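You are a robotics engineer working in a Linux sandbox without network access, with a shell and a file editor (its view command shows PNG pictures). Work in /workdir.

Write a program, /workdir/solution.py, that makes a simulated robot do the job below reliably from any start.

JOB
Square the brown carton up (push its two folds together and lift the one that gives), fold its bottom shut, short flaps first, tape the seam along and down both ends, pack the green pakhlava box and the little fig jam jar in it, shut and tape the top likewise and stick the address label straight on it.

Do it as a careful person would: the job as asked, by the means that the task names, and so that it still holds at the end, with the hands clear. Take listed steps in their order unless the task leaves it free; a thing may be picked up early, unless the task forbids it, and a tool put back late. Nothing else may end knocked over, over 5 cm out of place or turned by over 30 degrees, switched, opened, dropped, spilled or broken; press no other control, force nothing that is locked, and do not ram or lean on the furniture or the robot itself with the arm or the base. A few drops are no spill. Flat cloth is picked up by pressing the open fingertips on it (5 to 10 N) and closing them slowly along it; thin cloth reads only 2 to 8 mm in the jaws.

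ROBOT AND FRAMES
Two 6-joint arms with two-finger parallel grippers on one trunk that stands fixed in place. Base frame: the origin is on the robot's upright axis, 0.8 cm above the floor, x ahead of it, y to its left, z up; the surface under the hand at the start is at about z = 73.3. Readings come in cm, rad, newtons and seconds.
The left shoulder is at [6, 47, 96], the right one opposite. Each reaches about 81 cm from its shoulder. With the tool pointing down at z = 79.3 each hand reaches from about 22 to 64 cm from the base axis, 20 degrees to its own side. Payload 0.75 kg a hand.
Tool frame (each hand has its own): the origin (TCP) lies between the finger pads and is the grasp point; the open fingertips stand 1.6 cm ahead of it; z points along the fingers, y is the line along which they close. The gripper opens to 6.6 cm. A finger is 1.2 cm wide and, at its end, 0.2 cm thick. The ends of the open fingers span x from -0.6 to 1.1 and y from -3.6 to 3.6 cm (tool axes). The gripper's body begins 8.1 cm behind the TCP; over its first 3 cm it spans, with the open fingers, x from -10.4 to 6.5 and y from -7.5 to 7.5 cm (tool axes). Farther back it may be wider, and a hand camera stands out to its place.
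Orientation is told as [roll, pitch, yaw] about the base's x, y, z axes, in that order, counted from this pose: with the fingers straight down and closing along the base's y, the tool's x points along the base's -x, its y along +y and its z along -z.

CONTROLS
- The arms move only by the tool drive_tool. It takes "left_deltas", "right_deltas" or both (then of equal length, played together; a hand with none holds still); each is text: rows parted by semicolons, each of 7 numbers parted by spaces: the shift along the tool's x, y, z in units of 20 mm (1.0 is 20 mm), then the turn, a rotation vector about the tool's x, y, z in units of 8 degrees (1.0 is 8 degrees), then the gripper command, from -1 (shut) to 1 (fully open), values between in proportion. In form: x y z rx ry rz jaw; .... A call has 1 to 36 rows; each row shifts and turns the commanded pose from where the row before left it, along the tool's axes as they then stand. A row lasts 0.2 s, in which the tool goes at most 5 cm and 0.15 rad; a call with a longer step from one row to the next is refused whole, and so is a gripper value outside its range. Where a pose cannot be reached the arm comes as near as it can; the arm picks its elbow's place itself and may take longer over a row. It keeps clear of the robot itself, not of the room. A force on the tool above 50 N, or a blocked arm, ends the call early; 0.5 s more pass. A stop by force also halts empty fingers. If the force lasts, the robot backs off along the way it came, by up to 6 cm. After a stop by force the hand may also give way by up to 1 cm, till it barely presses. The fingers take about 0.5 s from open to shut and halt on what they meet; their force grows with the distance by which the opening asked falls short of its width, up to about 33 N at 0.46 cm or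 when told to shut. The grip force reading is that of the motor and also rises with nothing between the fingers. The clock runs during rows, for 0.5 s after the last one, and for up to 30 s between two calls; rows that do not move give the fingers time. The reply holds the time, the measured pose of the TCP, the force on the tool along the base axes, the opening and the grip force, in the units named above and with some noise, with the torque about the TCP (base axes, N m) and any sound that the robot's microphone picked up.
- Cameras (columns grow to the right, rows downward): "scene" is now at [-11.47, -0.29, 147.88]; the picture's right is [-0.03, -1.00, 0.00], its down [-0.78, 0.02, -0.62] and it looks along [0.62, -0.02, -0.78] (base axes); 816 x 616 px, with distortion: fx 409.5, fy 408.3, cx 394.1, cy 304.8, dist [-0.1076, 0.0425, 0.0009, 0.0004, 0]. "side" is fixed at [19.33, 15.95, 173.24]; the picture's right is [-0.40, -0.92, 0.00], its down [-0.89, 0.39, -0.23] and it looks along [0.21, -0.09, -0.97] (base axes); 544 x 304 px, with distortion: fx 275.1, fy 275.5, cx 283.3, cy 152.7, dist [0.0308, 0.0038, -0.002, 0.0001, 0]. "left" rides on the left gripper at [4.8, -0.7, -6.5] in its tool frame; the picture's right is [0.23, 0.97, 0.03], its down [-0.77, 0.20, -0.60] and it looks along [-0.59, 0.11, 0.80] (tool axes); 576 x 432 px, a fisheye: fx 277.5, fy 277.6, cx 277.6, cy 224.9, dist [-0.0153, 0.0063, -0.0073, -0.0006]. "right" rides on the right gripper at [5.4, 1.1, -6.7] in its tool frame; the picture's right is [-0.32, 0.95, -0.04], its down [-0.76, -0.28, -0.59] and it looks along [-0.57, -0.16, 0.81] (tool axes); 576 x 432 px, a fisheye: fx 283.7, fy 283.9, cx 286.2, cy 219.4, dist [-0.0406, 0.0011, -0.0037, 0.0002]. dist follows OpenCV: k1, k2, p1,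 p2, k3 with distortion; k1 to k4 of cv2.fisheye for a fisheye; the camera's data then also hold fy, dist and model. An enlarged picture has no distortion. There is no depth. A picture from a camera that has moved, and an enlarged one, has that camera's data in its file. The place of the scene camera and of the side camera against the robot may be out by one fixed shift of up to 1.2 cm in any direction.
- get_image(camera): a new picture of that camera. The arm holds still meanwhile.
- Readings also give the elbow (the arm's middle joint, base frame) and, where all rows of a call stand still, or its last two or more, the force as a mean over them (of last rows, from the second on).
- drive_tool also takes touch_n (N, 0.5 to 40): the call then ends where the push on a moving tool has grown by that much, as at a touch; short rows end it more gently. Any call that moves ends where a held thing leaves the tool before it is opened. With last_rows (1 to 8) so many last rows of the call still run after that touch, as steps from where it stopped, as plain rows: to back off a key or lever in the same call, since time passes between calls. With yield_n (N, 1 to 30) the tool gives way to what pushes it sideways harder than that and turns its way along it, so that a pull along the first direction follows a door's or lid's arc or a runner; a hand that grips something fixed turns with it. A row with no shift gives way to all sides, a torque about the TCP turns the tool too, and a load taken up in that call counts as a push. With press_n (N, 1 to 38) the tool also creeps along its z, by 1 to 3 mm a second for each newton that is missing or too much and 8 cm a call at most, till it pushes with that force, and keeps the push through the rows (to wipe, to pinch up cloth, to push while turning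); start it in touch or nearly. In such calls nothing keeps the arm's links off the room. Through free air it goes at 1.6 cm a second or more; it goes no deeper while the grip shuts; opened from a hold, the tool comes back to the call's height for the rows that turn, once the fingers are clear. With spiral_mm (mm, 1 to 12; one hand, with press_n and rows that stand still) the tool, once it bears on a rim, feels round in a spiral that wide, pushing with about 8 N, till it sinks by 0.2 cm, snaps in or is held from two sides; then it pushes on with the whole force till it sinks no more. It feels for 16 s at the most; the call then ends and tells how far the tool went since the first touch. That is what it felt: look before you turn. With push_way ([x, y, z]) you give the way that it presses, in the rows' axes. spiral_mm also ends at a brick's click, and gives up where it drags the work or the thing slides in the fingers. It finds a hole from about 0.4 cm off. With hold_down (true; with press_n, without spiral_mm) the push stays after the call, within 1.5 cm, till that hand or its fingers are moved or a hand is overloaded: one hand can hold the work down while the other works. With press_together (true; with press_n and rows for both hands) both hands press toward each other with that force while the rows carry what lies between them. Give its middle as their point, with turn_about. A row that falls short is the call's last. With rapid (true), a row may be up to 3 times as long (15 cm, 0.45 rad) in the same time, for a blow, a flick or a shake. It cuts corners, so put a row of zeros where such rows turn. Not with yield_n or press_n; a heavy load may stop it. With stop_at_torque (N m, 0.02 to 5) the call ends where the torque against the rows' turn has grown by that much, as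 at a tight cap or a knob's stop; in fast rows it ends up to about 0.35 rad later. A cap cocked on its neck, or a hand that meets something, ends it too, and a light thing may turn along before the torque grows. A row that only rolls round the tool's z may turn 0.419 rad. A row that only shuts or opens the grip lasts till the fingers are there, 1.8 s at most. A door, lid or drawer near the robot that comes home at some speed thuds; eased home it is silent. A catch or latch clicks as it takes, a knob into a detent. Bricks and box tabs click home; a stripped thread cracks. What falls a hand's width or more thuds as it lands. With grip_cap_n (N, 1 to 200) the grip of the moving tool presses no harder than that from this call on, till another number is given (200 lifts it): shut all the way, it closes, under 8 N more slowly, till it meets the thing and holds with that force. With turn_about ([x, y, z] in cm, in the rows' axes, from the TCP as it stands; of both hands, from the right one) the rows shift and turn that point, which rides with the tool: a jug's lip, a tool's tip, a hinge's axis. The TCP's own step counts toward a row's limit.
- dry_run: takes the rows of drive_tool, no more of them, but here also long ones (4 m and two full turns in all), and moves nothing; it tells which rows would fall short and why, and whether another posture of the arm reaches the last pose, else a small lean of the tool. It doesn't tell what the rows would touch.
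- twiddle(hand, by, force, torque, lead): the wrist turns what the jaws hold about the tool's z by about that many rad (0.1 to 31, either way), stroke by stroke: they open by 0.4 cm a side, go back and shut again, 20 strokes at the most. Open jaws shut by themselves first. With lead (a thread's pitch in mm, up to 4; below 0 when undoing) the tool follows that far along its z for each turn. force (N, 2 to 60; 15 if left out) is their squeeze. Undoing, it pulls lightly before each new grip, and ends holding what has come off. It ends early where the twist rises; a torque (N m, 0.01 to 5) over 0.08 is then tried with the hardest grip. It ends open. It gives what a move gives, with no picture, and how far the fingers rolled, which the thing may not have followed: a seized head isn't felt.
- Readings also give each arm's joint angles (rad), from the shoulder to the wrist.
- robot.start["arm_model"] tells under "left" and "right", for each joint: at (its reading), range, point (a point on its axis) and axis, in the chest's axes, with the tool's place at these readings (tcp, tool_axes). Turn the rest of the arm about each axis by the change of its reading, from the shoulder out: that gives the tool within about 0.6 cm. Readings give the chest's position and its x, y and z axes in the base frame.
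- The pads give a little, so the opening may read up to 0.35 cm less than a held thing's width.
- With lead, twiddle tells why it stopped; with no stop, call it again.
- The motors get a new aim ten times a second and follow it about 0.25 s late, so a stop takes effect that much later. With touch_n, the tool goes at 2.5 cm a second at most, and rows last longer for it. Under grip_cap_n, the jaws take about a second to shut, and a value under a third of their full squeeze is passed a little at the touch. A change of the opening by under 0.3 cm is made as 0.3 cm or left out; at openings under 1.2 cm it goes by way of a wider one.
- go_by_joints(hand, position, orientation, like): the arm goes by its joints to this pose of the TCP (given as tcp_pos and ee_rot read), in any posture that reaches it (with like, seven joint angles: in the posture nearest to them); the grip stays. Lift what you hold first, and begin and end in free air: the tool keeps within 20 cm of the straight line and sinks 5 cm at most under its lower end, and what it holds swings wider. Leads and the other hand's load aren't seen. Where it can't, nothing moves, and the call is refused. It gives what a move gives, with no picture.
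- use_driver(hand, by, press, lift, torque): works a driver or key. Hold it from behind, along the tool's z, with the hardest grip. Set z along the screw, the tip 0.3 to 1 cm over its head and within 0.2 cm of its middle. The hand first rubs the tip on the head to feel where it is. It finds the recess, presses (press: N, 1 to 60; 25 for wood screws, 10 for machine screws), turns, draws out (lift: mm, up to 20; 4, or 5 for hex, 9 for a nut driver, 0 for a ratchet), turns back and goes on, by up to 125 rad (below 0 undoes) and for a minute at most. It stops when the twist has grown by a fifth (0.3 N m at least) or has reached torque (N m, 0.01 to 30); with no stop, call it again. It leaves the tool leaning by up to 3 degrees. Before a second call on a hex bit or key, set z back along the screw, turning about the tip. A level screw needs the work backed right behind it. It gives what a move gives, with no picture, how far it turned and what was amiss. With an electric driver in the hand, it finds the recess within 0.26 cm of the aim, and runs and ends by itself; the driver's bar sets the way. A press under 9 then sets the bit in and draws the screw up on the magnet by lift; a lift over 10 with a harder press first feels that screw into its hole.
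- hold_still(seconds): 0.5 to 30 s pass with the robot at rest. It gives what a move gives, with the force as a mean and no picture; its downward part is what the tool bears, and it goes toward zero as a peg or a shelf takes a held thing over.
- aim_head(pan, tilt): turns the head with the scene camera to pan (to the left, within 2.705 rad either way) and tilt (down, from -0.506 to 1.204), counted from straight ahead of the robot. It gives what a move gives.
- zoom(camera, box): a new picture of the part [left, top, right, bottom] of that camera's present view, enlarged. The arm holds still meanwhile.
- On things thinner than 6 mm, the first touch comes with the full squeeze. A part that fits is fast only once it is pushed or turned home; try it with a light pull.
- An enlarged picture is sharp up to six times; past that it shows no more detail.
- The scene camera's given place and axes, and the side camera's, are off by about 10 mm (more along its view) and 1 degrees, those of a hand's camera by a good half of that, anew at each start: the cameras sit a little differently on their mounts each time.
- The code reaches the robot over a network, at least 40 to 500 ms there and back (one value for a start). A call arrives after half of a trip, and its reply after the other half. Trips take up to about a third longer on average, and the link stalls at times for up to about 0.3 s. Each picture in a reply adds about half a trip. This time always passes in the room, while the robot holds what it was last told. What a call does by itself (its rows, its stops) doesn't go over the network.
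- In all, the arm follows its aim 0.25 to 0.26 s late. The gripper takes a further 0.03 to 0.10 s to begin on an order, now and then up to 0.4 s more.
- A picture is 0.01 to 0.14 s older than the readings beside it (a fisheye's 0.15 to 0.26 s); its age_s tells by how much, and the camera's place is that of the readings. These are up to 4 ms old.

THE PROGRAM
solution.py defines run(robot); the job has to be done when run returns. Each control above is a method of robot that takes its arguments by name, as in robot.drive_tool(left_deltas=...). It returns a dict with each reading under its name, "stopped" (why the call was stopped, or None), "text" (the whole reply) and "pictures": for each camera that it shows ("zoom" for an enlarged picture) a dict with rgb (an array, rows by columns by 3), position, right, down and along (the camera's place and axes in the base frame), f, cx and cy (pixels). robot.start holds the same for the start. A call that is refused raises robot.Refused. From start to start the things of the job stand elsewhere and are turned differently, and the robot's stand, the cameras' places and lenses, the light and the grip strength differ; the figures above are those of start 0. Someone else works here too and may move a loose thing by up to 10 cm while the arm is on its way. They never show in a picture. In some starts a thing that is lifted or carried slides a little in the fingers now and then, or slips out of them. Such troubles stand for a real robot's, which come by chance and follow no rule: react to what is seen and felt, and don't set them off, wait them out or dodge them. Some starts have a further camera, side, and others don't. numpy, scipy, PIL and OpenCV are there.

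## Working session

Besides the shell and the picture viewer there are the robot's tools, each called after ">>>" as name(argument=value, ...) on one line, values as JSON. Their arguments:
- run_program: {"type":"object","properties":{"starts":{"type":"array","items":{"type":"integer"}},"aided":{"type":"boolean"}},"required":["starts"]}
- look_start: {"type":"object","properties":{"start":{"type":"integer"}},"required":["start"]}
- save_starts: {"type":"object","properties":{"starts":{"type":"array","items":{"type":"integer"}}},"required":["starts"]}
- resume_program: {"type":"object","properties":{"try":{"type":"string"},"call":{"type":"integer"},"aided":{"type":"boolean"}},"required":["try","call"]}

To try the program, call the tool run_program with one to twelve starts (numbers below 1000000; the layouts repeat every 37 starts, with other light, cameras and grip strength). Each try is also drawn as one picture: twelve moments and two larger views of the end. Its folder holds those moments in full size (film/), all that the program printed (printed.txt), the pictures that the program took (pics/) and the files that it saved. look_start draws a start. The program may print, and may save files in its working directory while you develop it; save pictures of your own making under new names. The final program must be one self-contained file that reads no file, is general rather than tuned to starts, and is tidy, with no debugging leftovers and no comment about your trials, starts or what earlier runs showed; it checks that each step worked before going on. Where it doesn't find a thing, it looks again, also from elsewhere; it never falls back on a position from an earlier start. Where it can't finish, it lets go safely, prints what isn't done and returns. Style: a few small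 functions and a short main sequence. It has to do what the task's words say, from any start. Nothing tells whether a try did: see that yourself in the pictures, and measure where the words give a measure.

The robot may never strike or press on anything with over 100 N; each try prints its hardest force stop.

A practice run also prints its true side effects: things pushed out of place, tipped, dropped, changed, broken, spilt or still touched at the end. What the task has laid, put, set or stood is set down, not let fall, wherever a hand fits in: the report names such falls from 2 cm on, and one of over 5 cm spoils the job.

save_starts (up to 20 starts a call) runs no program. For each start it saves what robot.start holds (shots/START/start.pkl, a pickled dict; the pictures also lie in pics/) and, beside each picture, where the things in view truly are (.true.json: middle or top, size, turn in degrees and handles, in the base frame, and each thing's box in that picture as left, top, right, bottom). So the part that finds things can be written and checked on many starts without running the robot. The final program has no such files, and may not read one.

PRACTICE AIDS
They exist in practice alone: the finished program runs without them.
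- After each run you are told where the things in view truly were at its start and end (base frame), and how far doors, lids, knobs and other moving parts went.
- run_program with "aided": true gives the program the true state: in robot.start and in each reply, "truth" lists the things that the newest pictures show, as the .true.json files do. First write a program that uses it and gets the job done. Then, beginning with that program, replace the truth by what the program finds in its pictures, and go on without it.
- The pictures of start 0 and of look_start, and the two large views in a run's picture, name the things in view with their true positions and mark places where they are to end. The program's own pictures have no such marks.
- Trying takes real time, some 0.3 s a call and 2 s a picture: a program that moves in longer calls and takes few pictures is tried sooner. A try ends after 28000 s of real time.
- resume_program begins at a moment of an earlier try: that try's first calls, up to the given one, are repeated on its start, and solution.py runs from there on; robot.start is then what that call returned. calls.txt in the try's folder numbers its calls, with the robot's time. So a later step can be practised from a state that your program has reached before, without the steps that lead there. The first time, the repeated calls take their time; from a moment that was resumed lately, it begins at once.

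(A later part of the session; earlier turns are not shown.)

```bash
cd /workdir && sed -n 420,860p solution.py
```

```text
            self.play(tracks)

    def settle(self, arm):
        """In free air: gives the robot the arm's pose and posture outright, for the rows to count from."""
        arm.sent, arm.lead, arm.adrift = arm.tcp(arm.joints), 0, False
        angles = Rotation.from_matrix((arm.sent @ spin(Y, 180))[:3, :3]).as_euler("xyz")
        self.call("go_by_joints", hand=arm.hand, position=place(arm.sent).tolist(), orientation=angles.tolist(),
                  like=np.insert(np.radians(arm.joints) * JOINT_SIGNS[arm.hand], 2, 0).tolist())
        self.move(arm.hand, arm.pose)

    def grip(self, hand, jaw, force=200):
        """Opens or shuts the fingers and returns the opening that they come to."""
        arm = self[hand]
        self.play({hand: [(arm.joints, jaw, arm.push)] * 3}, grip_cap_n=force)
        return arm.opening

    def wait(self, seconds):
        self.call("hold_still", seconds=seconds)


# ------------------------------------------------------------------ the things of the job

BOX, JAR, GUN, LABEL, CARTON = "green pakhlava box", "little fig jam jar", "red tape gun", "address label", "brown carton"
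SIZES = {BOX: (12, 5.5, 3.35), JAR: (4.5, 4.5, 5), GUN: (30.7, 12.5, 5.8), LABEL: (7.6, 11.4, 0)}  # the jar's is its lid's width
LONG, SHORT, WALL, FLAP, CARD = 22, 15, 10.1, 7.7, 0.4  # the carton's inner sizes
END, SIDE, FOLD = LONG / 2 + CARD, SHORT / 2 + CARD, (LONG + SHORT) / 2
BOTTOM_NEAR, BOTTOM_UP, TOP_NEAR, TOP_UP = range(1, 5)  # the carton's stances, a quarter turn apart
MIDDLE_HEIGHT = {BOTTOM_NEAR: SIDE, BOTTOM_UP: WALL / 2 + FLAP + 0.1, TOP_NEAR: SIDE, TOP_UP: WALL / 2 + 0.2}
BOTTOM, TOP = range(2)
SHORT_FLAPS, LONG_FLAPS = slice(0, 2), slice(2, 4)  # of an end's left, right, far and near flap
ROLLER = shift(14.15, -5.05, 2.9)  # in the frame of the gun as it lies, x from its handle forward
GUN_PARTS = [Block(shift(-8.9, -1.75), (13, 2.4, 4.7)), Block(shift(3.55, 0.65), (11, 7.5, 5.8)),
             Block(shift(3.55, 0.65), (7.5, 11, 5.8)), Block(shift(12, -3.5), (7, 6, 5.8))]
GUN_BALLS = np.array([(-13.5, -1.75, 2.9, 2.2), (-9.5, -1.75, 2.9, 2.2), (13.5, -4.3, 2.9, 2.9)]
                     + [(3.55 + 3 * cos(angle), 0.65 + 3 * sin(angle), 2.9, 2.9) for angle in range(0, 360, 60)])
# The red handle and hub, then the roll and the roller with the blade.
GUN_OUTLINE = [corners((12.7, 1.9, 3.2)) + (-8.95, -1.8, 1.3), drum(3.7, 5.3, 5.4) + (3.55, 0.65, 0),
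               drum(5.5, 0.5, 5.3) + (3.55, 0.65, 0), np.vstack([drum(1.2, 0.5, 5.3) + (14.15, -5.05, 0), drum(0.1, 0.5, 5.3) + (12.5, -2.7, 0)])]
GUN_PLATE = [(-4, -3.6, 0), (-4, 2.1, 0), (6.6, 2, 0), (14.6, -5.1, 0), (13.9, -6.1, 0)]
# How the gun may come to rest after a fall, from a frame on the table under it.
ON_PLATE, ON_EDGE, UPSIDE_DOWN = shift(z=[0, 4.4, 5.55]) @ spin(Y, [0, -6.5, -4]) @ spin(X, [0, 90, 180])
FEEDER = Block(shift(0, 2.6, -7.5), (12, 11.8, 7.5))  # in the frame of the label
FEEDER_OUTLINE = corners((11.7, 10.8, 7.5)) + (0, 3, -7.5)


def carton_parts(stance, angle, flaps):
    """The corners of the carton's body and of each flap, from the table under its middle; angle is that between its walls."""
    lean, depth = SHORT / 2 * cos(angle), SHORT / 2 * sin(angle)
    middle = shift(z=depth + CARD if stance % 2 else MIDDLE_HEIGHT[stance]) @ spin(X, -90 * stance)
    walls = middle @ spot([-LONG / 2, LONG / 2, -lean, lean], [0, 0, depth, -depth], 0, [270 - angle, 90 - angle, 90, -90])
    sheets = np.array([corners((CARD, width, 1)) + (CARD / 2, 0, 0) for width in (SHORT, SHORT, LONG, LONG)])
    parts = [np.vstack(carried(walls, (sheets - (0, 0, 0.5)) * (1, 1, WALL)))]
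    for end, angles in ((-1, flaps[BOTTOM, [0, 1, 3, 2]]), (1, flaps[TOP])):
        hinges = walls @ shift(z=end * (WALL / 2 - np.array([CARD, CARD, 0, 0]))) @ spin(Y, -end * angles)
        parts += list(carried(hinges, sheets * (1, 0.96, end * FLAP)))
    return parts


class Job:
    """The robot and all that is known of the work."""

    def __init__(self, robot):
        self.robot, self.arms = robot, Arms(robot)
        self.table = 74  # to within a cm or two, until it is measured
        self.grey = self.edge = None  # the table's colour and near edge
        self.lens, self.mount = None, np.eye(4)  # the scene camera, and its true place against the stated one
        self.things, self.limits = {}, []
        self.carton, self.stance, self.angle, self.flaps = None, BOTTOM_NEAR, 2, np.zeros((2, 4))
        self.work_spot = self.pack_spot = None
        self.gun_places = []  # where it was found, then where it was laid aside
        self.failures = 0  # of the present step

    @property
    def rim(self):
        """The carton's frame at the upper edge of its walls."""
        return self.carton @ shift(z=MIDDLE_HEIGHT[self.stance] + WALL / 2)

    @property
    def flat(self):
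        """The frame that the lying carton would have if it sank flat."""
        return self.carton @ shift(SHORT / 2 * (1 - cos(self.angle)))

    @property
    def upper_end(self):
        return TOP if self.stance == TOP_UP else BOTTOM

    @property
    def upper_flaps(self):
        return self.flaps[self.upper_end]

    def note(self, name, frame):
        self.things[name] = self.things[name]._replace(frame=frame)

    def blocks(self, *names):
        found = []
        for name in names:
            if name == CARTON and self.carton is not None:
                extent = abs(np.vstack(carton_parts(self.stance, self.angle, self.flaps))).max(0)
                found.append(Block(self.carton, extent * (2, 2, 1)))
            elif name in self.things:
                thing = self.things[name]
                parts = {GUN: GUN_PARTS, LABEL: [FEEDER, Block(shift(), thing.size)]}.get(name, [Block(shift(), thing.size)])
                found += [Block(thing.frame @ part.frame, part.size) for part in parts]
        return found

    def travel(self, ways):
        room = [Block(shift(), (300, 300, self.table)), PLATFORM, *BODY, *self.limits]
        self.arms.travel(ways, room + self.blocks(CARTON, *self.things))

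    def park(self, *hands):
        self.travel({hand: Way(aim(42, 34 * SIDES[hand] - 4, self.table + 32, -20 * SIDES[hand], 45)) for hand in hands or HANDS})


# ------------------------------------------------------------------ pictures

Picture = namedtuple("Picture", "rgb frame focus centre grey")  # grey: the table's colour
# Colours: the least and the most hue, saturation and brightness, all against the table's.
BROWN, RED = ((20, 0.17, -1.3), (85, 0.62, 0.4)), ((-35, 0.5, -1.2), (30, 3, 0.7))
GREEN, YELLOW = ((110, 0.25, -1.7), (180, 3, 0.4)), ((63, 0.55, -1), (100, 3, 0.6))
DARK, WARM = ((-180, 0, -5), (180, 0.5, -0.38)), ((-35, 0.22, -1.2), (85, 3, 0.7))
FINGER = np.array([(side * x, y, -depth) for depth, x, thickness in ((0, 0.5, 0.1), (0.3, 0.6, 0.11), (5.7, 2.4, 1.9))
                   for side in (-1, 1) for y in (0, thickness)])


def camera_frame(shot):
    return np.vstack([np.transpose([shot[key] for key in ("right", "down", "along", "position")]), [0, 0, 0, 1]])


def blur(image, sigma):
    return cv2.GaussianBlur(np.float32(image), (0, 0), sigma)


def look(job, point, half):
    """An enlarged picture from the scene camera, about 2 * half wide at the point."""
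    lens, (x, y, depth) = job.lens, carried(inv(camera_frame(job.lens) @ job.mount), [point])[0]
    middle = np.array([x, y]) / depth * lens["f"] * (1 + lens["dist"][0] * (x * x + y * y) / depth ** 2)
    size = np.array(lens["rgb"].shape[1::-1]) - 1
    reach = np.minimum(half * lens["f"] / depth * np.array([1, 0.75]), size / 2)
    middle = np.clip(middle + (lens["cx"], lens["cy"]), reach, size - reach)
    shot = job.robot.zoom(camera="scene", box=[int(edge) for edge in (*middle - reach, *middle + reach)])["pictures"]["zoom"]
    return Picture(blur(shot["rgb"], 1), camera_frame(shot) @ job.mount, shot["f"], (shot["cx"], shot["cy"]), job.grey)


def look_at(job, name):
    frame, size = job.blocks(CARTON)[0] if name == CARTON else job.things[name]
    return look(job, place(frame @ shift(z=size[Z] / 2)), 19 if max(size) < 20 else 32)


def overview(job):
    return look(job, (45, -10, job.table), 72)


def look_by_hand(job, hand):
    """An enlarged picture from a hand's camera, whose place is corrected by where the fingertips show."""
    arm, shot = job.arms[hand], job.robot.zoom(camera=hand, box=[96, 16, 480, 304])["pictures"]["zoom"]
    rgb, frame = blur(shot["rgb"], 1), arm.at @ TIPS_TO_TCP @ inv(arm.tcp(arm.measured)) @ camera_frame(shot)
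    picture, errors = Picture(rgb, frame, shot["f"], (shot["cx"], shot["cy"]), table_colour(rgb)), []
    for tip, pixel in see_fingertips(picture, arm, 25):
        known, ray = place(arm.at @ shift(*tip) - frame), rays(picture, pixel)
        errors.append(known - ray * (known @ ray) / (ray @ ray))
    return picture._replace(frame=shift(*np.mean(errors, 0)) @ frame) if errors else picture


def seen_from(frame, picture):
    return picture._replace(frame=inv(frame) @ picture.frame)


def project(picture, points):
    view = (np.asarray(points) - place(picture.frame)) @ picture.frame[:3, :3]
    return view[..., :2] / np.maximum(view[..., 2:], 1) * picture.focus + picture.centre


def rays(picture, pixels):
    return np.insert((pixels - np.array(picture.centre)) / picture.focus, 2, 1, axis=-1) @ picture.frame[:3, :3].T


def level_with(picture, pixel, height):
    """The point at that height which the pixel shows."""
    ray = rays(picture, pixel)
    return place(picture.frame) + ray * (height - place(picture.frame)[Z]) / ray[Z]


def colours_at(picture, xs, ys, zs):
    pixels = np.clip(project(picture, np.column_stack(grid(xs, ys, zs))), 0, np.array(picture.rgb.shape[1::-1]) - 1)
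    return picture.rgb[tuple(np.int32(pixels).T[::-1])]


def table_colour(colours):
    return np.median(colours[colours.min(-1) >= np.median(colours.min(-1))], 0)


def tints(picture):
    red, green, blue = np.moveaxis(np.log((picture.rgb + 4) / (picture.grey + 4)), -1, 0)
    return np.dstack([atan(green - blue, red - green), np.hypot(green - blue, red - green), np.max([red, green, blue], 0)])


def evidence(job, picture, colour):
    """1 where the picture shows the colour, -1 where it is plain, and near 0 where the colour could be hidden."""
    tint = tints(picture)
    plain = (tint[..., 1] < 0.17) * np.interp(tint[..., 2], [-0.9, -0.5], [0, 1])
    across = np.cross(place(job.edge - picture.frame), job.edge[:3, Y])
    over_table = rays(picture, np.dstack(np.indices(plain.shape)[::-1])) @ across > 0
    return np.float32(np.where(cv2.inRange(tint, *np.array(colour)) * over_table, 1, -np.maximum(plain, 0.1)))


def silhouette(picture, parts, holes=()):
    """Where the picture would show these convex parts."""
    canvas = np.zeros(picture.rgb.shape[:2], np.float32)
    for i, part in enumerate([*parts, *holes]):
        cv2.fillConvexPoly(canvas, cv2.convexHull(np.int32(project(picture, part) * 16)), float(i < len(parts)), shift=4)
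    return canvas


def match(image, shape, pixel, offset, size, sigma, reach):
    """How far the shape's outline around the pixel is shifted in the image, and its contrast there."""
    edges = cv2.getRectSubPix(blur(shape, sigma) - blur(shape, 2 * sigma), (size, size), pixel.tolist())
    edges *= np.outer(np.hanning(size), np.hanning(size)) ** 0.5
    edges /= np.where(edges > 0, edges[edges > 0].sum(), -edges[edges < 0].sum()) + 1e-3
    contrast = cv2.matchTemplate(cv2.getRectSubPix(image, (size + 2 * reach,) * 2, (pixel + offset).tolist()), edges, cv2.TM_CCORR)
    return offset + np.subtract(cv2.minMaxLoc(contrast)[3], reach), contrast.max()


def best_fit(signs, shape_for, spans):
    """The changes, each within its span, with which the shape best covers the evidence."""
    def cost(shares):
        return 100 * shares @ shares - np.sum(shape_for(*shares * spans) * signs)

    return spans * differential_evolution(cost, [(-1, 1)] * len(spans), x0=np.zeros(len(spans)), popsize=6, maxiter=40,
                                          recombination=0.9, tol=0, polish=False, seed=0).x


def see_fingertips(picture, arm, reach):
    """Each open fingertip that shows clearly within so many pixels of its place: that place in the hand, and its pixel."""
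    dark = -np.log(np.clip(picture.rgb.max(2), 60, 130))
    fingers = silhouette(seen_from(arm.at, picture), [(FINGER + (0, arm.opening / 2, 0)) * (1, side, 1) for side in (-1, 1)])
    rough, _ = match(dark, fingers, project(picture, place(arm.at)), 0, 341, 4, reach)
    for tip in np.array([(0, side * (arm.opening / 2 + 0.05), 0) for side in (-1, 1)]):
        pixel = project(picture, place(arm.at @ shift(*tip)))
        offset, contrast = match(dark, fingers, pixel, rough, 51, 1, 22)
        if contrast > 0.25:
            yield tip, pixel + offset


# ------------------------------------------------------------------ finding things

# outline: gives the parts that have the thing's colour, and the holes in them, for values near one of the guesses
Model = namedtuple("Model", "name frame outline guesses spans")
# The colour that tells a thing (the label by its feeder), how far to either side its turn is sought, and the least contrast.
LOOKS = {CARTON: (BROWN, 45, 0.7), GUN: (RED, 180, 0.68), BOX: (GREEN, 90, 1), JAR: (YELLOW, 0, 1), LABEL: (DARK, 60, 1)}


def carton_model(job, stance):
    def outline(angle, *upper_flaps):
        flaps = job.flaps.copy()
        flaps[job.upper_end] = upper_flaps
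        return carton_parts(stance, max(angle, 2), flaps), []

    angles = range(2, 91, 22) if stance == BOTTOM_NEAR else [job.angle]
    spans = [15 * (job.flaps[BOTTOM].min() < 30)] + [0 if stance % 2 else 14] * 4
    return Model(CARTON, job.carton, outline, [(angle, *job.upper_flaps) for angle in angles], spans)


def thing_model(job, name, leeway):
    def outline(width, height):
        size = job.things[name].size * (width, width, height)
        if name == LABEL:
            return [FEEDER_OUTLINE], [corners(size)]
        return {GUN: GUN_OUTLINE[:2], BOX: [corners(size)], JAR: [drum(0.5, 0.79, 1.12) * size[X]]}[name], []

    return Model(name, job.things[name].frame, outline, [(1, 1)], [leeway, leeway * (name == BOX)])


def locate(job, picture, model):
    """Seeks a thing all over the picture. Returns the contrast along its outline, its frame and the outline's values."""
    def shape(frame, values):
        return silhouette(seen_from(frame, picture), *model.outline(*values))

    def at_pixel(turn, values):
        middle = np.vstack(model.outline(*values)[0]).mean(0)
        height = job.table + middle[Z] + FEEDER.size[Z] * (model.name == LABEL)
        return spot(*level_with(picture, pixel, height), yaw_of(model.frame) + turn) @ shift(*-middle), values

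    def changed(x, y, yaw, *changes):
        return rough[0] @ spot(x, y, 0, yaw), np.add(rough[1], changes)

    colour, turns, _ = LOOKS[model.name]
    signs, pixel = evidence(job, picture, colour), np.array(picture.rgb.shape[1::-1]) / 2
    options = [(turn, values) for turn in range(-turns, turns + 1, 15) for values in model.guesses]
    for reach in (380, 50):
        scale = picture.focus / max(norm(place(at_pixel(*options[0])[0] - picture.frame)), 10)
        found = [(*match(signs, shape(*at_pixel(*option)), pixel, 0, 701, 0.6 * scale, reach), option) for option in options]
        offset, _, option = max(found, key=lambda result: result[1] - abs(result[2][0]) / 1500)
        pixel = pixel + offset
    rough = at_pixel(*option)
    frame, values = changed(*best_fit(signs, lambda *changes: shape(*changed(*changes)), [1.5, 1.5, min(turns, 14), *model.spans]))
    return match(signs, shape(frame, values), pixel, 0, 901, 0.2 * scale, 0)[1], frame, values


def views(job, model):
    """Pictures in which to seek a thing: as the arms stand, with the arms out of the way, and from a hand above it."""
    hand = LEFT if place(model.frame)[Y] > 0 else RIGHT
    yield look_at(job, model.name)
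    if model.name in (BOX, JAR) and norm(place(job.arms[hand].at - model.frame)) < 20:
        yield look_by_hand(job, hand)
    job.park()
    yield overview(job)
    job.travel({hand: Way(spot(*place(model.frame), -25 * SIDES[hand]) @ aim(-9, 0, 20, 0, 90), WIDE_OPEN)})
    yield look_by_hand(job, hand)


def find(job, name, leeway=0):
    """Takes note of where the thing now is and returns its frame; leeway is how much its size may be out by."""
    model = carton_model(job, job.stance) if name == CARTON else thing_model(job, name, leeway)
    for picture in views(job, model):
        contrast, frame, values = locate(job, picture, model)
        if contrast > LOOKS[name][2]:
            if name == CARTON:
                job.carton, job.angle = frame, max(values[0], 2)
            else:
                job.things[name] = Block(frame, job.things[name].size * values[[0, 0, 1]])
            return frame
    raise Trouble(f"the {name} is not to be seen")


def find_stance(job, *stances):
    picture = look_at(job, CARTON)
    job.stance = max(stances, key=lambda stance: locate(job, picture, carton_model(job, stance))[0])
    find(job, CARTON)


def find_table(job):
    """Takes note of the table's colour and its near edge."""
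    def edge(x, yaw):
        return spot(26 + x, -5, job.table, yaw)

    def top(x, yaw):
        return silhouette(picture, [[*carried(edge(x, yaw), [(0, -45, 0), (0, 45, 0)]), (50, -50, job.table), (50, 40, job.table)]])

    picture = overview(job)
    job.grey = table_colour(colours_at(picture, np.arange(33, 67), np.arange(-60, 50), job.table))
    job.edge = edge(*best_fit(np.sign(tints(picture._replace(grey=job.grey))[..., 2] + 0.45), top, [11, 12]))


def find_wall(job):
    """The wall just beyond the table's right edge, which is sought to the right of the tape gun."""
    def contrast(line):
        inner, outer = (colours_at(seen_from(line, picture), range(-12, 28), y, 0) + 4 for y in (0.8, -0.8))
        return norm(np.tanh(4 * np.log(inner / outer)).mean(0))

    picture, (ys, yaws) = overview(job), grid(np.arange(-50, -20), np.arange(-4, 5))
    edge = max(spot(*place(job.things[GUN].frame), yaw_of(job.edge)) @ spot(0, ys, 0, yaws), key=contrast)
    return Block(edge @ shift(y=-12), (200, 20, 100))


def find_fallen_gun(job):
    """Which way up the tape gun lies, and the frame on the table under it."""
    def tipped(lie):
        handle, hub, plate = (carried(lie, part) for part in (GUN_OUTLINE[0], GUN_OUTLINE[1] - (0, 0, 5), GUN_PLATE))
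        return flat._replace(outline=lambda *_: ([handle, hub], [plate]))

    flat = thing_model(job, GUN, 0)
    for picture in views(job, flat):
        fits = [(*locate(job, picture, flat if lie is ON_PLATE else tipped(lie)), lie) for lie in (ON_PLATE, ON_EDGE, UPSIDE_DOWN)]
        contrast, frame, _, lie = max(fits, key=lambda fit: fit[0])
        if contrast > LOOKS[GUN][2]:
            job.note(GUN, frame @ lie)
            return lie, frame
    raise Trouble(f"the {GUN} is not to be seen")


def find_gun_in_hand(job, slide, droop):
    """Takes note of how the gun has slid and drooped between the pads, by that much at most."""
    def slid(x, z, turn):
        return arm.at @ shift(x, 0, z - 1.5) @ spin(Y, turn) @ shift(z=1.5) @ inv(arm.load.grip)

    def shape(*changes):
        return silhouette(seen_from(slid(*changes), picture), GUN_OUTLINE)

    arm = job.arms[RIGHT]
    picture = look(job, place(slid(0, 0, 0)), 23)
    arm.load = arm.load._replace(grip=inv(slid(*best_fit(evidence(job, picture, WARM), shape, [slide, slide, droop]))) @ arm.at)


def roller_beside_seam(job):
    """How far the roller runs beside the seam on the carton's top, by its black end; 0 if that does not show."""
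    arm, half_width = job.arms[RIGHT], place(ROLLER)[Z]
    end = inv(job.rim) @ arm.at @ arm.nose @ shift(z=half_width)
    picture = seen_from(job.rim, look(job, place(job.rim @ end), 17))
    pixel, dark = project(picture, place(end)), -np.log(np.clip(picture.rgb / job.grey, 0.15, 0.5))[..., 0]
    offset, contrast = match(dark, silhouette(seen_from(end, picture), [drum(1.2, 0, 0)]), pixel, 0, 151, 5, 70)
    return level_with(picture, pixel + offset, 1.35)[Y] + half_width if contrast > 0.7 else 0


# ------------------------------------------------------------------ checking the work


def confirm_flaps(job, which, angle):
    """Takes note of the angle that upper flaps were bent to, unless one of them still shows where it stood."""
    before = job.flaps.copy()
    job.upper_flaps[which] = angle
    find(job, CARTON)
    picture = look_at(job, CARTON)
    signs, picture = evidence(job, picture, BROWN), seen_from(job.carton, picture)
    covered = silhouette(picture, carton_parts(job.stance, job.angle, job.flaps))
    for part in carton_parts(job.stance, job.angle, before):
        if np.sum(signs[silhouette(picture, [part]) > covered] - 0.5) > 400:
            job.flaps = before
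            raise Trouble("a flap did not stay as it was bent")


def clear_view(job):
    """A picture of the carton with the arms out of the way."""
    job.park()
    find(job, CARTON)
    return look_at(job, CARTON)


def is_spread(job):
    picture = clear_view(job)
    spread, upright = (silhouette(seen_from(job.carton, picture), carton_parts(job.stance, job.angle, flaps))
                       for flaps in (job.flaps, np.maximum(job.flaps, 0)))
    return np.sum((spread - upright) * evidence(job, picture, BROWN)) > 0


def is_packed(job, name):
    picture = clear_view(job)
    opening = silhouette(seen_from(job.rim, picture), [corners((LONG, SHORT, 0))])
    return blur(opening * evidence(job, picture, LOOKS[name][0]) > 0, 10).max() > 0.45


def shows_tape(picture, xs, zs):
    """Whether the seam's line is redder there than the card to either side of it."""
    near, middle, far = (np.log(np.median(colours_at(picture, xs, y + np.linspace(-0.8, 0.8, 9), zs), 0) + 4) for y in (-4.8, 0, 4.8))
    return (middle - (near + far) / 2) @ (2, -1, 0) > 0.08


def check_tape(job):
    """The scene camera sees the seam and the left end wall, the right hand's camera the right one."""
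    job.park(LEFT)
    find(job, CARTON)
    scene = seen_from(job.rim, look_at(job, CARTON))
```

```bash
cd /workdir && sed -n 860,1280p solution.py
```

```text
    scene = seen_from(job.rim, look_at(job, CARTON))
    job.travel({RIGHT: Way(job.rim @ aim(END + 7, -5, 1, 130, 22, -90), WIDE_OPEN)})
    if not all(shows_tape(scene, (x - 0.3, x, x + 0.3), 0.2) for x in range(-10, 11, 2)):
        raise Trouble("the tape does not cover the seam")
    ends = {-END: scene, END: seen_from(job.rim, look_by_hand(job, RIGHT))}
    if not all(shows_tape(picture, x, (z - 0.3, z, z + 0.3)) for x, picture in ends.items() for z in (-1.5, -3)):
        raise Trouble("the tape does not run down both ends")


def feeder_is_bare(job):
    picture = look_at(job, LABEL)
    bed = silhouette(seen_from(job.things[LABEL].frame, picture), [corners((6, 2, 0)) - (0, 0.8, 0)])
    return np.average(evidence(job, picture, DARK), weights=bed) > -0.4


def check_label(job, seat):
    def shape(x, y, yaw):
        return silhouette(seen_from(seat @ spot(x, y, 0, yaw), picture), [corners(SIZES[LABEL])])

    picture = clear_view(job)
    picture = seen_from(job.rim, picture)
    card = np.median(colours_at(picture, range(-8, 9), (-4.5, -5.5), 0), 0)
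    white = np.sign(picture.rgb - 1.3 * card)[..., 2] * silhouette(picture, [corners((2 * END, 2 * SIDE, CARD))])
    x, y, yaw = best_fit(white, shape, [4, 4, 30])
    if np.average(white, weights=shape(x, y, yaw)) < 0.4:
        raise Trouble("the label does not lie on the carton")
    if abs(yaw) > 8:
        raise Trouble("the label is askew")


# ------------------------------------------------------------------ where the hands go, in the things' own frames
# k is 1 for the left hand or the far side and -1 for the right hand or the near side.

DOWN = np.array([0, 0, -1])
AJAR = 3.5
POISED = 95  # the lean of the end walls at which a push from above just holds them against their spring
SHOWN_POSES = [(20, 11, 106, 120, 5, 20), (18, 7, 112, 95, 45, 10), (25, 5, 107, 40, 0, 70), (31, 8, 93, 20, 0, 25),
               (41, 14, 89, 90, 30, 15), (39, 7, 89, 100, 50, 45), (32, 6, 89, 105, 55, 20), (27, 11, 91, 145, 65, 25)]
GUN_GRIP = aim(-3.2, -1.8, 1, 0, 75, 180)
TO_GUN = GUN_GRIP @ shift(z=[-9, 0])
LABEL_SEAT, LABEL_PINCH = spot(0, 2.4, CARD, -90), spot(-2.2, -4.4, 0, 60)  # the pinch's x points to the far corner
LABEL_LAYING = LABEL_SEAT @ LABEL_PINCH @ shift([4, 2.5, 0.8, 0], 0, [9, 4.5, 1.8, 0.4]) @ spin(Y, [-18, -14, -6, 0]) @ inv(LABEL_PINCH)
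SEATS = {BOX: shift(-3.5, 0, 2 * CARD), JAR: shift(7, 0, 2 * CARD)}


def inward(k, x, y, z, dip):
    return aim(x, y, z, 90 - 90 * k, dip)


def padded_tip(k, x, y, z, dip):
    """The lower fingertip of an open hand, which meets the work with its pad and so does not slip."""
    return aim(x, y, z, 90 - 90 * k, dip, -90 * k) @ shift(y=-k * AJAR / 2)


def above(poses, height):
    """The poses, led by one that much over the first."""
    poses = np.reshape(poses, (-1, 4, 4))
    return np.concatenate([shift(z=height) @ poses[:1], poses])


def pair(frame, poses_of, jaw=None):
    return {hand: Way(frame @ poses_of(k), jaw) for hand, k in SIDES.items()}


def at_fold(k, x, z, dip=None):
    """The left hand meets its fold with the upper corner of its fingertips, the right one with a pad."""
    dip = 66 + 4 * k if dip is None else dip
    return aim(x, 0, z, 0, dip) @ shift(0.5) if k > 0 else padded_tip(k, x, 0, z, dip)


def on_tube(k, angle):
    """A hand on top of the lying carton, whose end walls lean at that angle."""
    return inward(k, SHORT * cos(angle) - 7 * k + 0.3, 0, SHORT * sin(angle) + 1.1, 47)


def at_end_wall(k, yaw, turned, gap=0):
    """Shut fingertips on an end wall; only a nearly level hand touches it with its pads."""
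    return aim(-k * (END + gap), 0, 0, 90 - 90 * k - np.clip(yaw + 77, -17, 17), 11, k * (45 - turned))


def at_short_flap(k, angle):
    return padded_tip(k, k * (6 * sin(angle) - END), -1.5 * k, 6 * cos(angle) - 0.2, 52)


def at_long_flap(k, angle):
    return inward(k, -5.5 - k / 2, k * (SIDE + 0.2 - 5.8 * sin(angle)), 0.6 + 5.8 * cos(angle), 50)


def inside_long_flap(k, angle):
    return inward(k, -4.5, k * (SHORT / 2 - 0.2 - 5.8 * sin(angle)), 5.8 * cos(angle), 54)


def pinching_long_flap(k, angle, back=0):
    return shift(0, k * SHORT / 2) @ spin(X, k * np.asarray(angle)) @ aim(-7.8, k * CARD / 2, 4.8, 0, 22) @ shift(z=-np.asarray(back))


def on_short_flaps(y):
    """The way of the open right hand down to where it has a finger on each short flap."""
    return shift([-0.5, -5.8, -5.8], y, [11.5, 4.8, -1]) @ spin(X, 11) @ aim(0, 0, 0, 180, 67, 90) @ shift(y=-3.6)


ON_SEAM, BESIDE_SEAM = aim(-7, 0, 0.6, 0, 44), aim(-6.5, 5.2, 0.6, -42, 40, -65) @ shift(y=2.5)
# The roller's way, from the rim: x, z, the gun's forward lean, and the push along x and z.
TAPE_START = [(17, 2, -15, 0, 0), (14.8, -4.1, -32, 0, 0), (12.6, -4.1, -32, -4, 0)]
TAPE_UP = [(12.6, -4.1, -32, -7, 0)] * 2 + [(12.6, -1.2, -32, -7, 0)]
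TAPE_OVER = [(12.6, -0.2, -32, -6.5, 0), (12.2, 1, -30, -5, -1), (11, 1.1, -28, -4.5, -6),
             (10.8, 1.6, -27, -4, -1), (10.5, 1.3, -26, -3.5, -8)]  # a hop frees the roller from the flaps' edges
TAPE_ON = [(4, 1.3, -15, -2, -8)]
TAPE_ALONG = [(3, 1.3, -13, -2, -8), (-7.5, 1.3, 25, -2, -8)]
TAPE_ROUND = [(-9.5, 1.3, 27, -1.5, -8), (-11, 0.5, 30, -1.5, -5), (-14.2, 0, 35, -1, -2.5), (-14, -0.7, 38, 0, 0), (-12.6, -0.7, 40, 4.5, -1)]
TAPE_DOWN = [(-12.6, -0.8, 40, 6, -1), (-13.2, -1.5, 40, 0.5, -1), (-12.6, -1.8, 40, 6, -1), (-12.6, -3.7, 39, 6, -1)]
TAPE_CUT = [(-12.6, -3.8, 14, 5, 0), (-12.6, -3.8, 6, 6, 0), (-12.6, -3.8, -2, 7, 0), (-22, -2, -15, 0, 0), (-25, 0, -28, 0, 0)]
TAPE_OFF = [(-15.5, -3, 0, 0, 0), (-15.5, 6, -20, 0, 0), (0, 8, -10, 0, 0)]


def gun_at(stations):
    x, z, lean = np.transpose(stations)[:3]
    return shift(x, 0, z) @ spin(X, 90) @ spin(Z, lean - 60) @ inv(ROLLER)


def on_label(x, y, height):
    return shift(*place(LABEL_SEAT)) @ aim(x, y, np.add(height, 0.2), 130, 65)


def item_grip(name, size):
    return aim(0.3, 0, size[Z] - 1.7, 0, 87) if name == BOX else aim(0.5, 0, size[Z] - 1.7, 0, 63)


# ------------------------------------------------------------------ choosing among places


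def room(hand, frames, poses, blocks=(), jaw=0):
    """For each frame, the least reach or clearance that the hand has to spare at the poses in it."""
    poses = frames[:, None] @ poses
    reach = postures(hand, poses)[1].max(0)
    return (np.minimum(reach, clearance(balls_at(poses, hand_balls(jaw)), blocks)) if blocks else reach).min(1)


def roomiest(*rooms):
    return np.exp(-np.array(rooms)).sum(0).argmin()


def tumbling(hand, frames):
    """For each of the carton's frames, the hand's lowest poses in turning it over."""
    return frames[:, None] @ shift(z=SIDE - 0.5) @ at_end_wall(SIDES[hand], yaw_of(frames)[:, None], *grid((0, 90), (0, 2.5)))


def tumbling_room(hand, frames, blocks):
    return room(hand, shift()[None], tumbling(hand, frames), [PLATFORM, *blocks])


def footprint(frames, half_length, half_width):
    x, y = grid(np.linspace(-1, 1, 7), np.linspace(-1, 1, 5))
    return balls_at(frames, np.column_stack([x * half_length, y * half_width, 3 + 0 * x, 0 * x]))


def from_edge(job, frames):
    return place(inv(job.edge) @ frames)[:, X]


def opening_rooms(job, flats, drifts):
    """The hands' room to open flat cartons that slide so far to the right meanwhile, and to get at them afterward."""
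    tubes, blocks = flats @ shift(drifts - SHORT / 2), job.blocks(*job.things)
    return [*(tumbling_room(hand, tubes, blocks) for hand in HANDS), 7 - drifts / 4,
            room(LEFT, tubes, [*at_fold(1, -END, [1, 3.5], np.array([70, 36])), on_tube(1, POISED)], blocks)]


def choose_spots(job):
    """Finds where the carton can stand so that both hands manage every step, and where to pack it."""
    x, y, yaw, nearer = grid(np.arange(34, 47, 1.5), np.arange(-24, -3, 2), np.arange(-68, -49, 3), np.arange(0, 15, 2))
    spots, items = spot(x, y, job.table, yaw), job.blocks(BOX, JAR, LABEL)
    packs = spots @ shift(-nearer)
    rooms = [from_edge(job, spots) - 7, from_edge(job, packs) - 3]
    for stance in (BOTTOM_UP, TOP_UP):
        rims = spots @ shift(z=MIDDLE_HEIGHT[stance] + WALL / 2)
        rooms += [room(LEFT, rims, [BESIDE_SEAM, shift(z=4) @ at_long_flap(1, 10), at_short_flap(1, 110)]),
                  room(RIGHT, rims, [shift(z=1) @ at_short_flap(-1, -20), at_long_flap(-1, 20)]) + 1,
                  room(RIGHT, rims, gun_at(TAPE_ROUND[2:]) @ GUN_GRIP) - 3, room(RIGHT, rims, gun_at(TAPE_DOWN) @ GUN_GRIP, [PLATFORM])]
    rooms += [tumbling_room(LEFT, spots, items), tumbling_room(RIGHT, spots, []),
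              tumbling_room(RIGHT, spots, job.blocks(GUN)) + 3, clearance(footprint(spots, END, SIDE), job.blocks(GUN)),
              clearance(footprint(packs, END, SIDE), [PLATFORM, *items]), 7 - nearer / 3,
              room(LEFT, packs, [SEATS[name] @ item_grip(name, job.things[name].size) for name in (BOX, JAR)])]
    best = roomiest(*rooms)
    job.work_spot, job.pack_spot = spots[best], packs[best]


# ------------------------------------------------------------------ the steps


def rise(job, height, *hands, back=0):
    job.arms.glide({hand: Way(shift(z=height) @ job.arms[hand].at @ shift(z=-back)) for hand in hands or HANDS}, speed=10)


def close_in(job, name, ways_for):
    """Takes the hands to the start of their ways at a thing, following it if it has been moved meanwhile."""
    frame = find(job, name)
    for _ in range(4):
        ways = ways_for(frame)
        job.travel(ways)
        before, reached, frame = frame, [arm.joints for arm in job.arms.values()], find(job, name)
        change = difference(frame, before)
        if norm(change[:3]) < 1.2 and norm(change[3:]) < 6:
            if not np.allclose(reached, [arm.joints for arm in job.arms.values()]):
                job.travel(ways)
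            return {hand: way._replace(poses=frame @ inv(before) @ way.poses) for hand, way in ways.items()}
    raise Trouble(f"the {name} does not stay in its place")


def calibrate(job):
    """Finds from pictures of the fingertips how the camera truly sits and what the joints' readings are out by."""
    def unpack(errors):
        camera, *zeros = np.split(errors * np.array([1.5] * 6 + [1, 0.15, 0.15, 2.5, 2.5, 2.5] * 2), 3)
        return moved(np.eye(4), camera), dict(zip(HANDS, zeros))

    def misses(errors):
        mount, zeros = unpack(errors)
        pixels = np.ravel([project(picture._replace(frame=picture.frame @ mount), place(links(hand, joints + zeros[hand])[2] @ shift(*tip))) - pixel
                           for picture, hand, joints, tip, pixel in sightings])
        return np.concatenate([pixels / (16 + pixels ** 2) ** 0.25, errors])

    sightings = []
    for x, y, z, bearing, dip, roll in SHOWN_POSES:
        job.travel(pair(shift(0, 4 * (job.failures % 3) - 10), lambda k: aim(x, k * y, z, -k * bearing, dip, k * roll), WIDE_OPEN))
        for hand, arm in job.arms.items():
            picture = look(job, place(arm.at), 14)
            sightings += [(picture, hand, arm.measured, *seen) for seen in see_fingertips(picture, arm, 170)]
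    fit = least_squares(misses, np.zeros(18))
    if (abs(fit.fun[:-18]) < 2).sum() < 32:
        raise Trouble("the fingertips were not seen well enough")
    job.mount, zeros = unpack(fit.x)
    for hand, arm in job.arms.items():
        arm.zeros = zeros[hand]


def get_ready(job):
    job.arms.call("aim_head", pan=-0.1, tilt=0.9)
    job.lens = job.robot.get_image(camera="scene")["pictures"]["scene"]
    job.limits = [Block(shift(), (300, 300, job.table + 10)), Block(shift(90), (62, 300, 115))]
    job.park()
    calibrate(job)


def touch_down(job, hand, pose, height):
    """Lowers a hand from that height over the pose until the table bears it."""
    arm, forces = job.arms[hand], []
    for height in np.arange(height, -4, -0.3):
        job.arms.move(hand, shift(z=height) @ pose, speed=4)
        forces.append(arm.force[Z])
        if forces[-1] > forces[0] + 7:
            return
    raise Trouble("the table is not to be felt")


def feel_table(job):
    beside = job.carton @ at_fold(1, -FOLD - 2, 0.45)
    job.travel({LEFT: Way(above(beside, 8), 0)})
    touch_down(job, LEFT, beside, 2)
    job.table += place(job.arms[LEFT].at - beside)[Z]
    rise(job, 8, LEFT)


def survey(job):
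    """Finds the table and the things on it, and plans where to work."""
    job.park()
    find_table(job)
    job.carton = spot(45, -10, job.table, -80)
    for name, y, yaw in ((BOX, 25, 0), (JAR, 25, 0), (LABEL, 25, -90), (GUN, -45, 0)):  # where to begin looking
        job.things[name] = Block(spot(45, y, job.table, yaw), np.array(SIZES[name]))
        find(job, name, 0.12)
    behind = shift(*place(find(job, CARTON))) @ shift(23, 12)
    job.limits = [find_wall(job), Block(behind @ spin(Y, 35) @ shift(15), (30, 56, 34))]  # the leaflet leans there
    feel_table(job)
    job.park()
    for name in (CARTON, *SIZES):
        find(job, name, 0.08)
    choose_spots(job)


def draw_nearer(job):
    """Pulls the flat carton by its far edge while the hands lack room to open it. A pull off the middle also turns it."""
    x, pull, drifts = grid(np.arange(-12, 13, 4), np.arange(0, 10, 1.5), np.arange(0, 13, 2))
    hook, blocks = aim(0, WALL / 2 + FLAP + np.array([2.5, 2.5, 0.8, 2.5]), [8, 0.4, 0.4, 8], 90, 51), job.blocks(*job.things)
    for _ in range(3):
        flats = job.flat @ spot(0, -pull, 0, -x * pull / 2)
        rooms = opening_rooms(job, flats, drifts) + [room(hand, flats, [at_fold(k, -k * (FOLD + 1), 1)], blocks) for hand, k in SIDES.items()]
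        best = roomiest(*rooms, room(RIGHT, job.flat @ shift(x), hook), from_edge(job, flats) - 7, 4 - pull / 4,
                        clearance(footprint(flats, FOLD, WALL / 2 + FLAP), blocks) - 1)
        if job.angle > 20 or not pull[best] or np.min(rooms, 0)[pull == 0].max() > -1.5:
            break
        poses = shift(x[best]) @ hook
        close_in(job, CARTON, lambda _: {RIGHT: Way(job.flat @ poses, 5)})
        job.arms.move(RIGHT, np.array([job.flat, job.flat, flats[best], flats[best]]) @ poses, speed=5)
        job.carton = flats[best]
        find(job, CARTON)


def open_carton(job):
    """Pushes the flat carton's folds together and lifts the one that gives, until the walls are past upright."""
    def contact(hand):
        return place(inv(flat) @ arms[hand].at @ (shift(-0.5) if hand == LEFT else shift(y=-arms[hand].opening / 2)))

    def at_lifted_fold(foot, angles, dip):
        return flat @ at_fold(-1, foot + LONG + SHORT * cos(angles), floor[RIGHT][Z] + CARD + hover + trim + SHORT * sin(angles), dip)

    def open_to(angles, forces, speed):
        foot = floor[LEFT][X] + np.interp(angles, [62, 66], [0, drift])
        diagonal = np.column_stack([LONG + SHORT * cos(angles), np.zeros(len(angles)), SHORT * sin(angles)])
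        push = diagonal @ flat[:3, :3].T * (forces / norm(diagonal, axis=1))[:, None]
        height = np.interp(angles, [60, 62, 80, POISED], [0, 0.6, 0.8, 3.2])
        left = flat @ at_fold(1, foot - height / 4, floor[LEFT][Z] + height, np.interp(angles, [66, POISED], [70, 36]))
        right = at_lifted_fold(foot, angles, np.interp(angles, [25, 60], [62, 50]))
        arms.glide({LEFT: Way(left, np.interp(angles, [60, 64], [0, 3]), push * (0.9, 0.9, 0) + np.outer(np.less(angles, 60), 5 * DOWN)),
                    RIGHT: Way(right, AJAR, np.outer(np.interp(angles, [80, 92], [0, 18]), DOWN) - push)}, speed)
        return norm(contact(RIGHT) - contact(LEFT))

    arms, trim, hover = job.arms, 0, (0, 0.15, -0.15, 0.3, 0)[job.failures]
    ways = close_in(job, CARTON, lambda _: {
        hand: Way(job.flat @ at_fold(k, -k * (FOLD + 1), [8, 0.2 + 0.15 * k]), AJAR * (k < 0)) for hand, k in SIDES.items()})
    flat, drift = job.flat, 1 + roomiest(*opening_rooms(job, job.flat, np.arange(13)))
    touch_down(job, LEFT, ways[LEFT].poses[1], 0.8)
    if job.angle < 9:
        touch_down(job, RIGHT, ways[RIGHT].poses[1], 0.8)
        floor, angle = {hand: contact(hand) for hand in HANDS}, 30
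        arms.move(RIGHT, flat @ at_fold(-1, [FOLD + 1, floor[LEFT][X] + 2 * FOLD], floor[RIGHT][Z] + 0.8 + hover), speed=3)
        for force in (7, 15):
            open_to([2, 2], [force - 4, force], 3)
            trim -= 0.7 * (place(arms[RIGHT].at - arms[RIGHT].pose)[Z] + trim)
        squeezed, opened = open_to([7], [15], 1.5), open_to([15, 25], [15, 15], 3)
        if not 0.35 < squeezed - opened < 1.8 or opened < 34.5:
            open_to([2], [8], 6)
            raise Trouble("the carton did not open")
    else:  # the fold is up already: one finger presses it down to where the other meets it
        floor, angle = {LEFT: contact(LEFT), RIGHT: contact(LEFT) + 0.3 * DOWN}, min(0.85 * job.angle, 58)
        onto_fold = {RIGHT: Way(above(at_lifted_fold(floor[LEFT][X] + np.array([2.7, -0.6]), angle, 84), 4))}
        job.travel(onto_fold)
        arms.glide(onto_fold, speed=4)
    angles = np.linspace(angle, 60, 5)
    open_to(angles, np.interp(angles, [25, 37, 60], [15, 8, 3]), 6)
    open_to([62, 66, 80, 92, POISED], [3, 3, 3, 2, 1.5], 6)
    lag = sum(k * place(arms[hand].pose - arms[hand].at) @ flat[:3, X] for hand, k in SIDES.items())
    open_to([POISED + 4 * np.clip(lag, -0.5, 1.2)], 1.5, 3)
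    job.carton, job.angle = flat @ shift(contact(LEFT)[X] + END + 0.3), 90


def bend_past_square(job):
    """The left hand holds the carton up while the right one moves from the fold onto it, to lean it the other way."""
    arms, tube = job.arms, job.carton
    arms.move(LEFT, tube @ [*at_fold(1, [-END - 2, -END - 6], [4.5, 19], 38), *above(on_tube(1, POISED), 3)],
              push=np.outer([0, 0, 0, 14], DOWN), speed=12)
    arms.move(RIGHT, [arms[RIGHT].at @ shift(z=-5), *tube @ above(on_tube(-1, POISED), 3)], AJAR + 1.5, np.outer([0, 0, 5], DOWN))
    arms.glide({LEFT: Way(arms[LEFT].pose @ shift(z=[0, 0, -9]), push=np.outer([10, 4, 0], DOWN)), RIGHT: Way(arms[RIGHT].pose, push=14 * DOWN)})
    arms.move(RIGHT, tube @ on_tube(-1, [112, 124, 135]), push=np.outer([12, 9, 6], DOWN), speed=6)
    arms.wait(15)
    arms.move(RIGHT, tube @ on_tube(-1, [124, 112, 100, 90]), speed=4)
    rise(job, 0, RIGHT, back=8)


def square_up(job):
    find(job, CARTON)
    if job.angle < 25:
        draw_nearer(job)
    if job.angle < 76:
        open_carton(job)
        bend_past_square(job)
        find(job, CARTON)
    if job.angle < 76:
        raise Trouble("the carton did not stay square")


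def tumble(job, quarters):
    """Lifts the carton by its end walls, turns it over by a quarter, or not at all, and sets it down on the work spot."""
    def clamp(frames, turned, gap, force):
        return {hand: Way(frames @ shift(0, -k * skew * sin(turned), -k * skew * cos(turned))
                          @ at_end_wall(k, yaw_of(frames), turned + rolled[hand], gap), 0, k * force * frames[..., :3, X])
                for hand, k in SIDES.items()}

    def best_roll(hand):
        rolls, ends = np.arange(-15, 46, 15), np.array([job.carton @ shift(*before), goal])
        poses = ends @ at_end_wall(SIDES[hand], yaw_of(ends), rolls[:, None] + turned[[0, -1]], 2.5)
        return rolls[roomiest(room(hand, shift()[None], poses, [PLATFORM]) - job.failures,
                              room(hand, shift()[None], poses, job.blocks(*job.things)), 3 - abs(rolls) / 30)]

    arms = job.arms
    skew, offset = (0.6, 0) if job.stance == BOTTOM_NEAR else (0, 2.45)  # a skew grip keeps an open tube square
    before, after = (place(shift(z=MIDDLE_HEIGHT[stance]) @ spin(X, -90 * stance) @ shift(z=offset))
                     for stance in (job.stance, job.stance + quarters))
    parts = np.linspace(0, 1, 7)
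    turned, goal = 90 * quarters * parts, job.work_spot @ shift(z=after[Z] - 1)
    rolled = {hand: best_roll(hand) for hand in HANDS}
    close_in(job, CARTON, lambda carton: clamp(carton @ shift(*before) @ shift(z=[5, 5, 5]), turned[::3], 3, 0))
    start = job.carton @ shift(*before)
    arms.glide(clamp(start, 0, 2, 0), speed=10)
    arms.glide(clamp(start @ shift(z=[0, 0]), 0, np.array([0.3, 0]), np.array([[0], [10]])), speed=4)
    swing = np.array([moved(start, part * difference(goal, start)) for part in parts])
    place(swing)[:, Z] = job.table + before[Z] * cos(turned) + after[Z] * sin(turned) + 2
    arms.glide(clamp(swing, turned, 0, 10), speed=5)
    arms.glide(clamp(goal, turned[-1], 0, 10), speed=4)
    arms.glide(clamp(goal @ shift(z=[0.3, 6]), turned[-1], np.array([2, 3]), 0), speed=7)
    job.carton, job.stance = job.work_spot @ shift(0, -after[Y]), job.stance + quarters


def turn_to(job, stance):
    if job.failures:
        find_stance(job, stance - 1, stance)
    if job.stance != stance:
        tumble(job, 1)
        find_stance(job, stance - 1, stance)
    if job.stance != stance:
        raise Trouble("the carton did not turn over")


def fetch_back(job):
    """Carries the carton back to the work spot if it has been moved off it."""
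    offset = difference(find(job, CARTON), job.work_spot)
    if norm(offset[:3]) > 5.5 or norm(offset[3:]) > 16:
        tumble(job, 0)


def fold_short_flaps(job):
    """Both hands push at once, so that the carton stays put, and so far off the middle as squares it."""
    def at_flap(k, angles):
```

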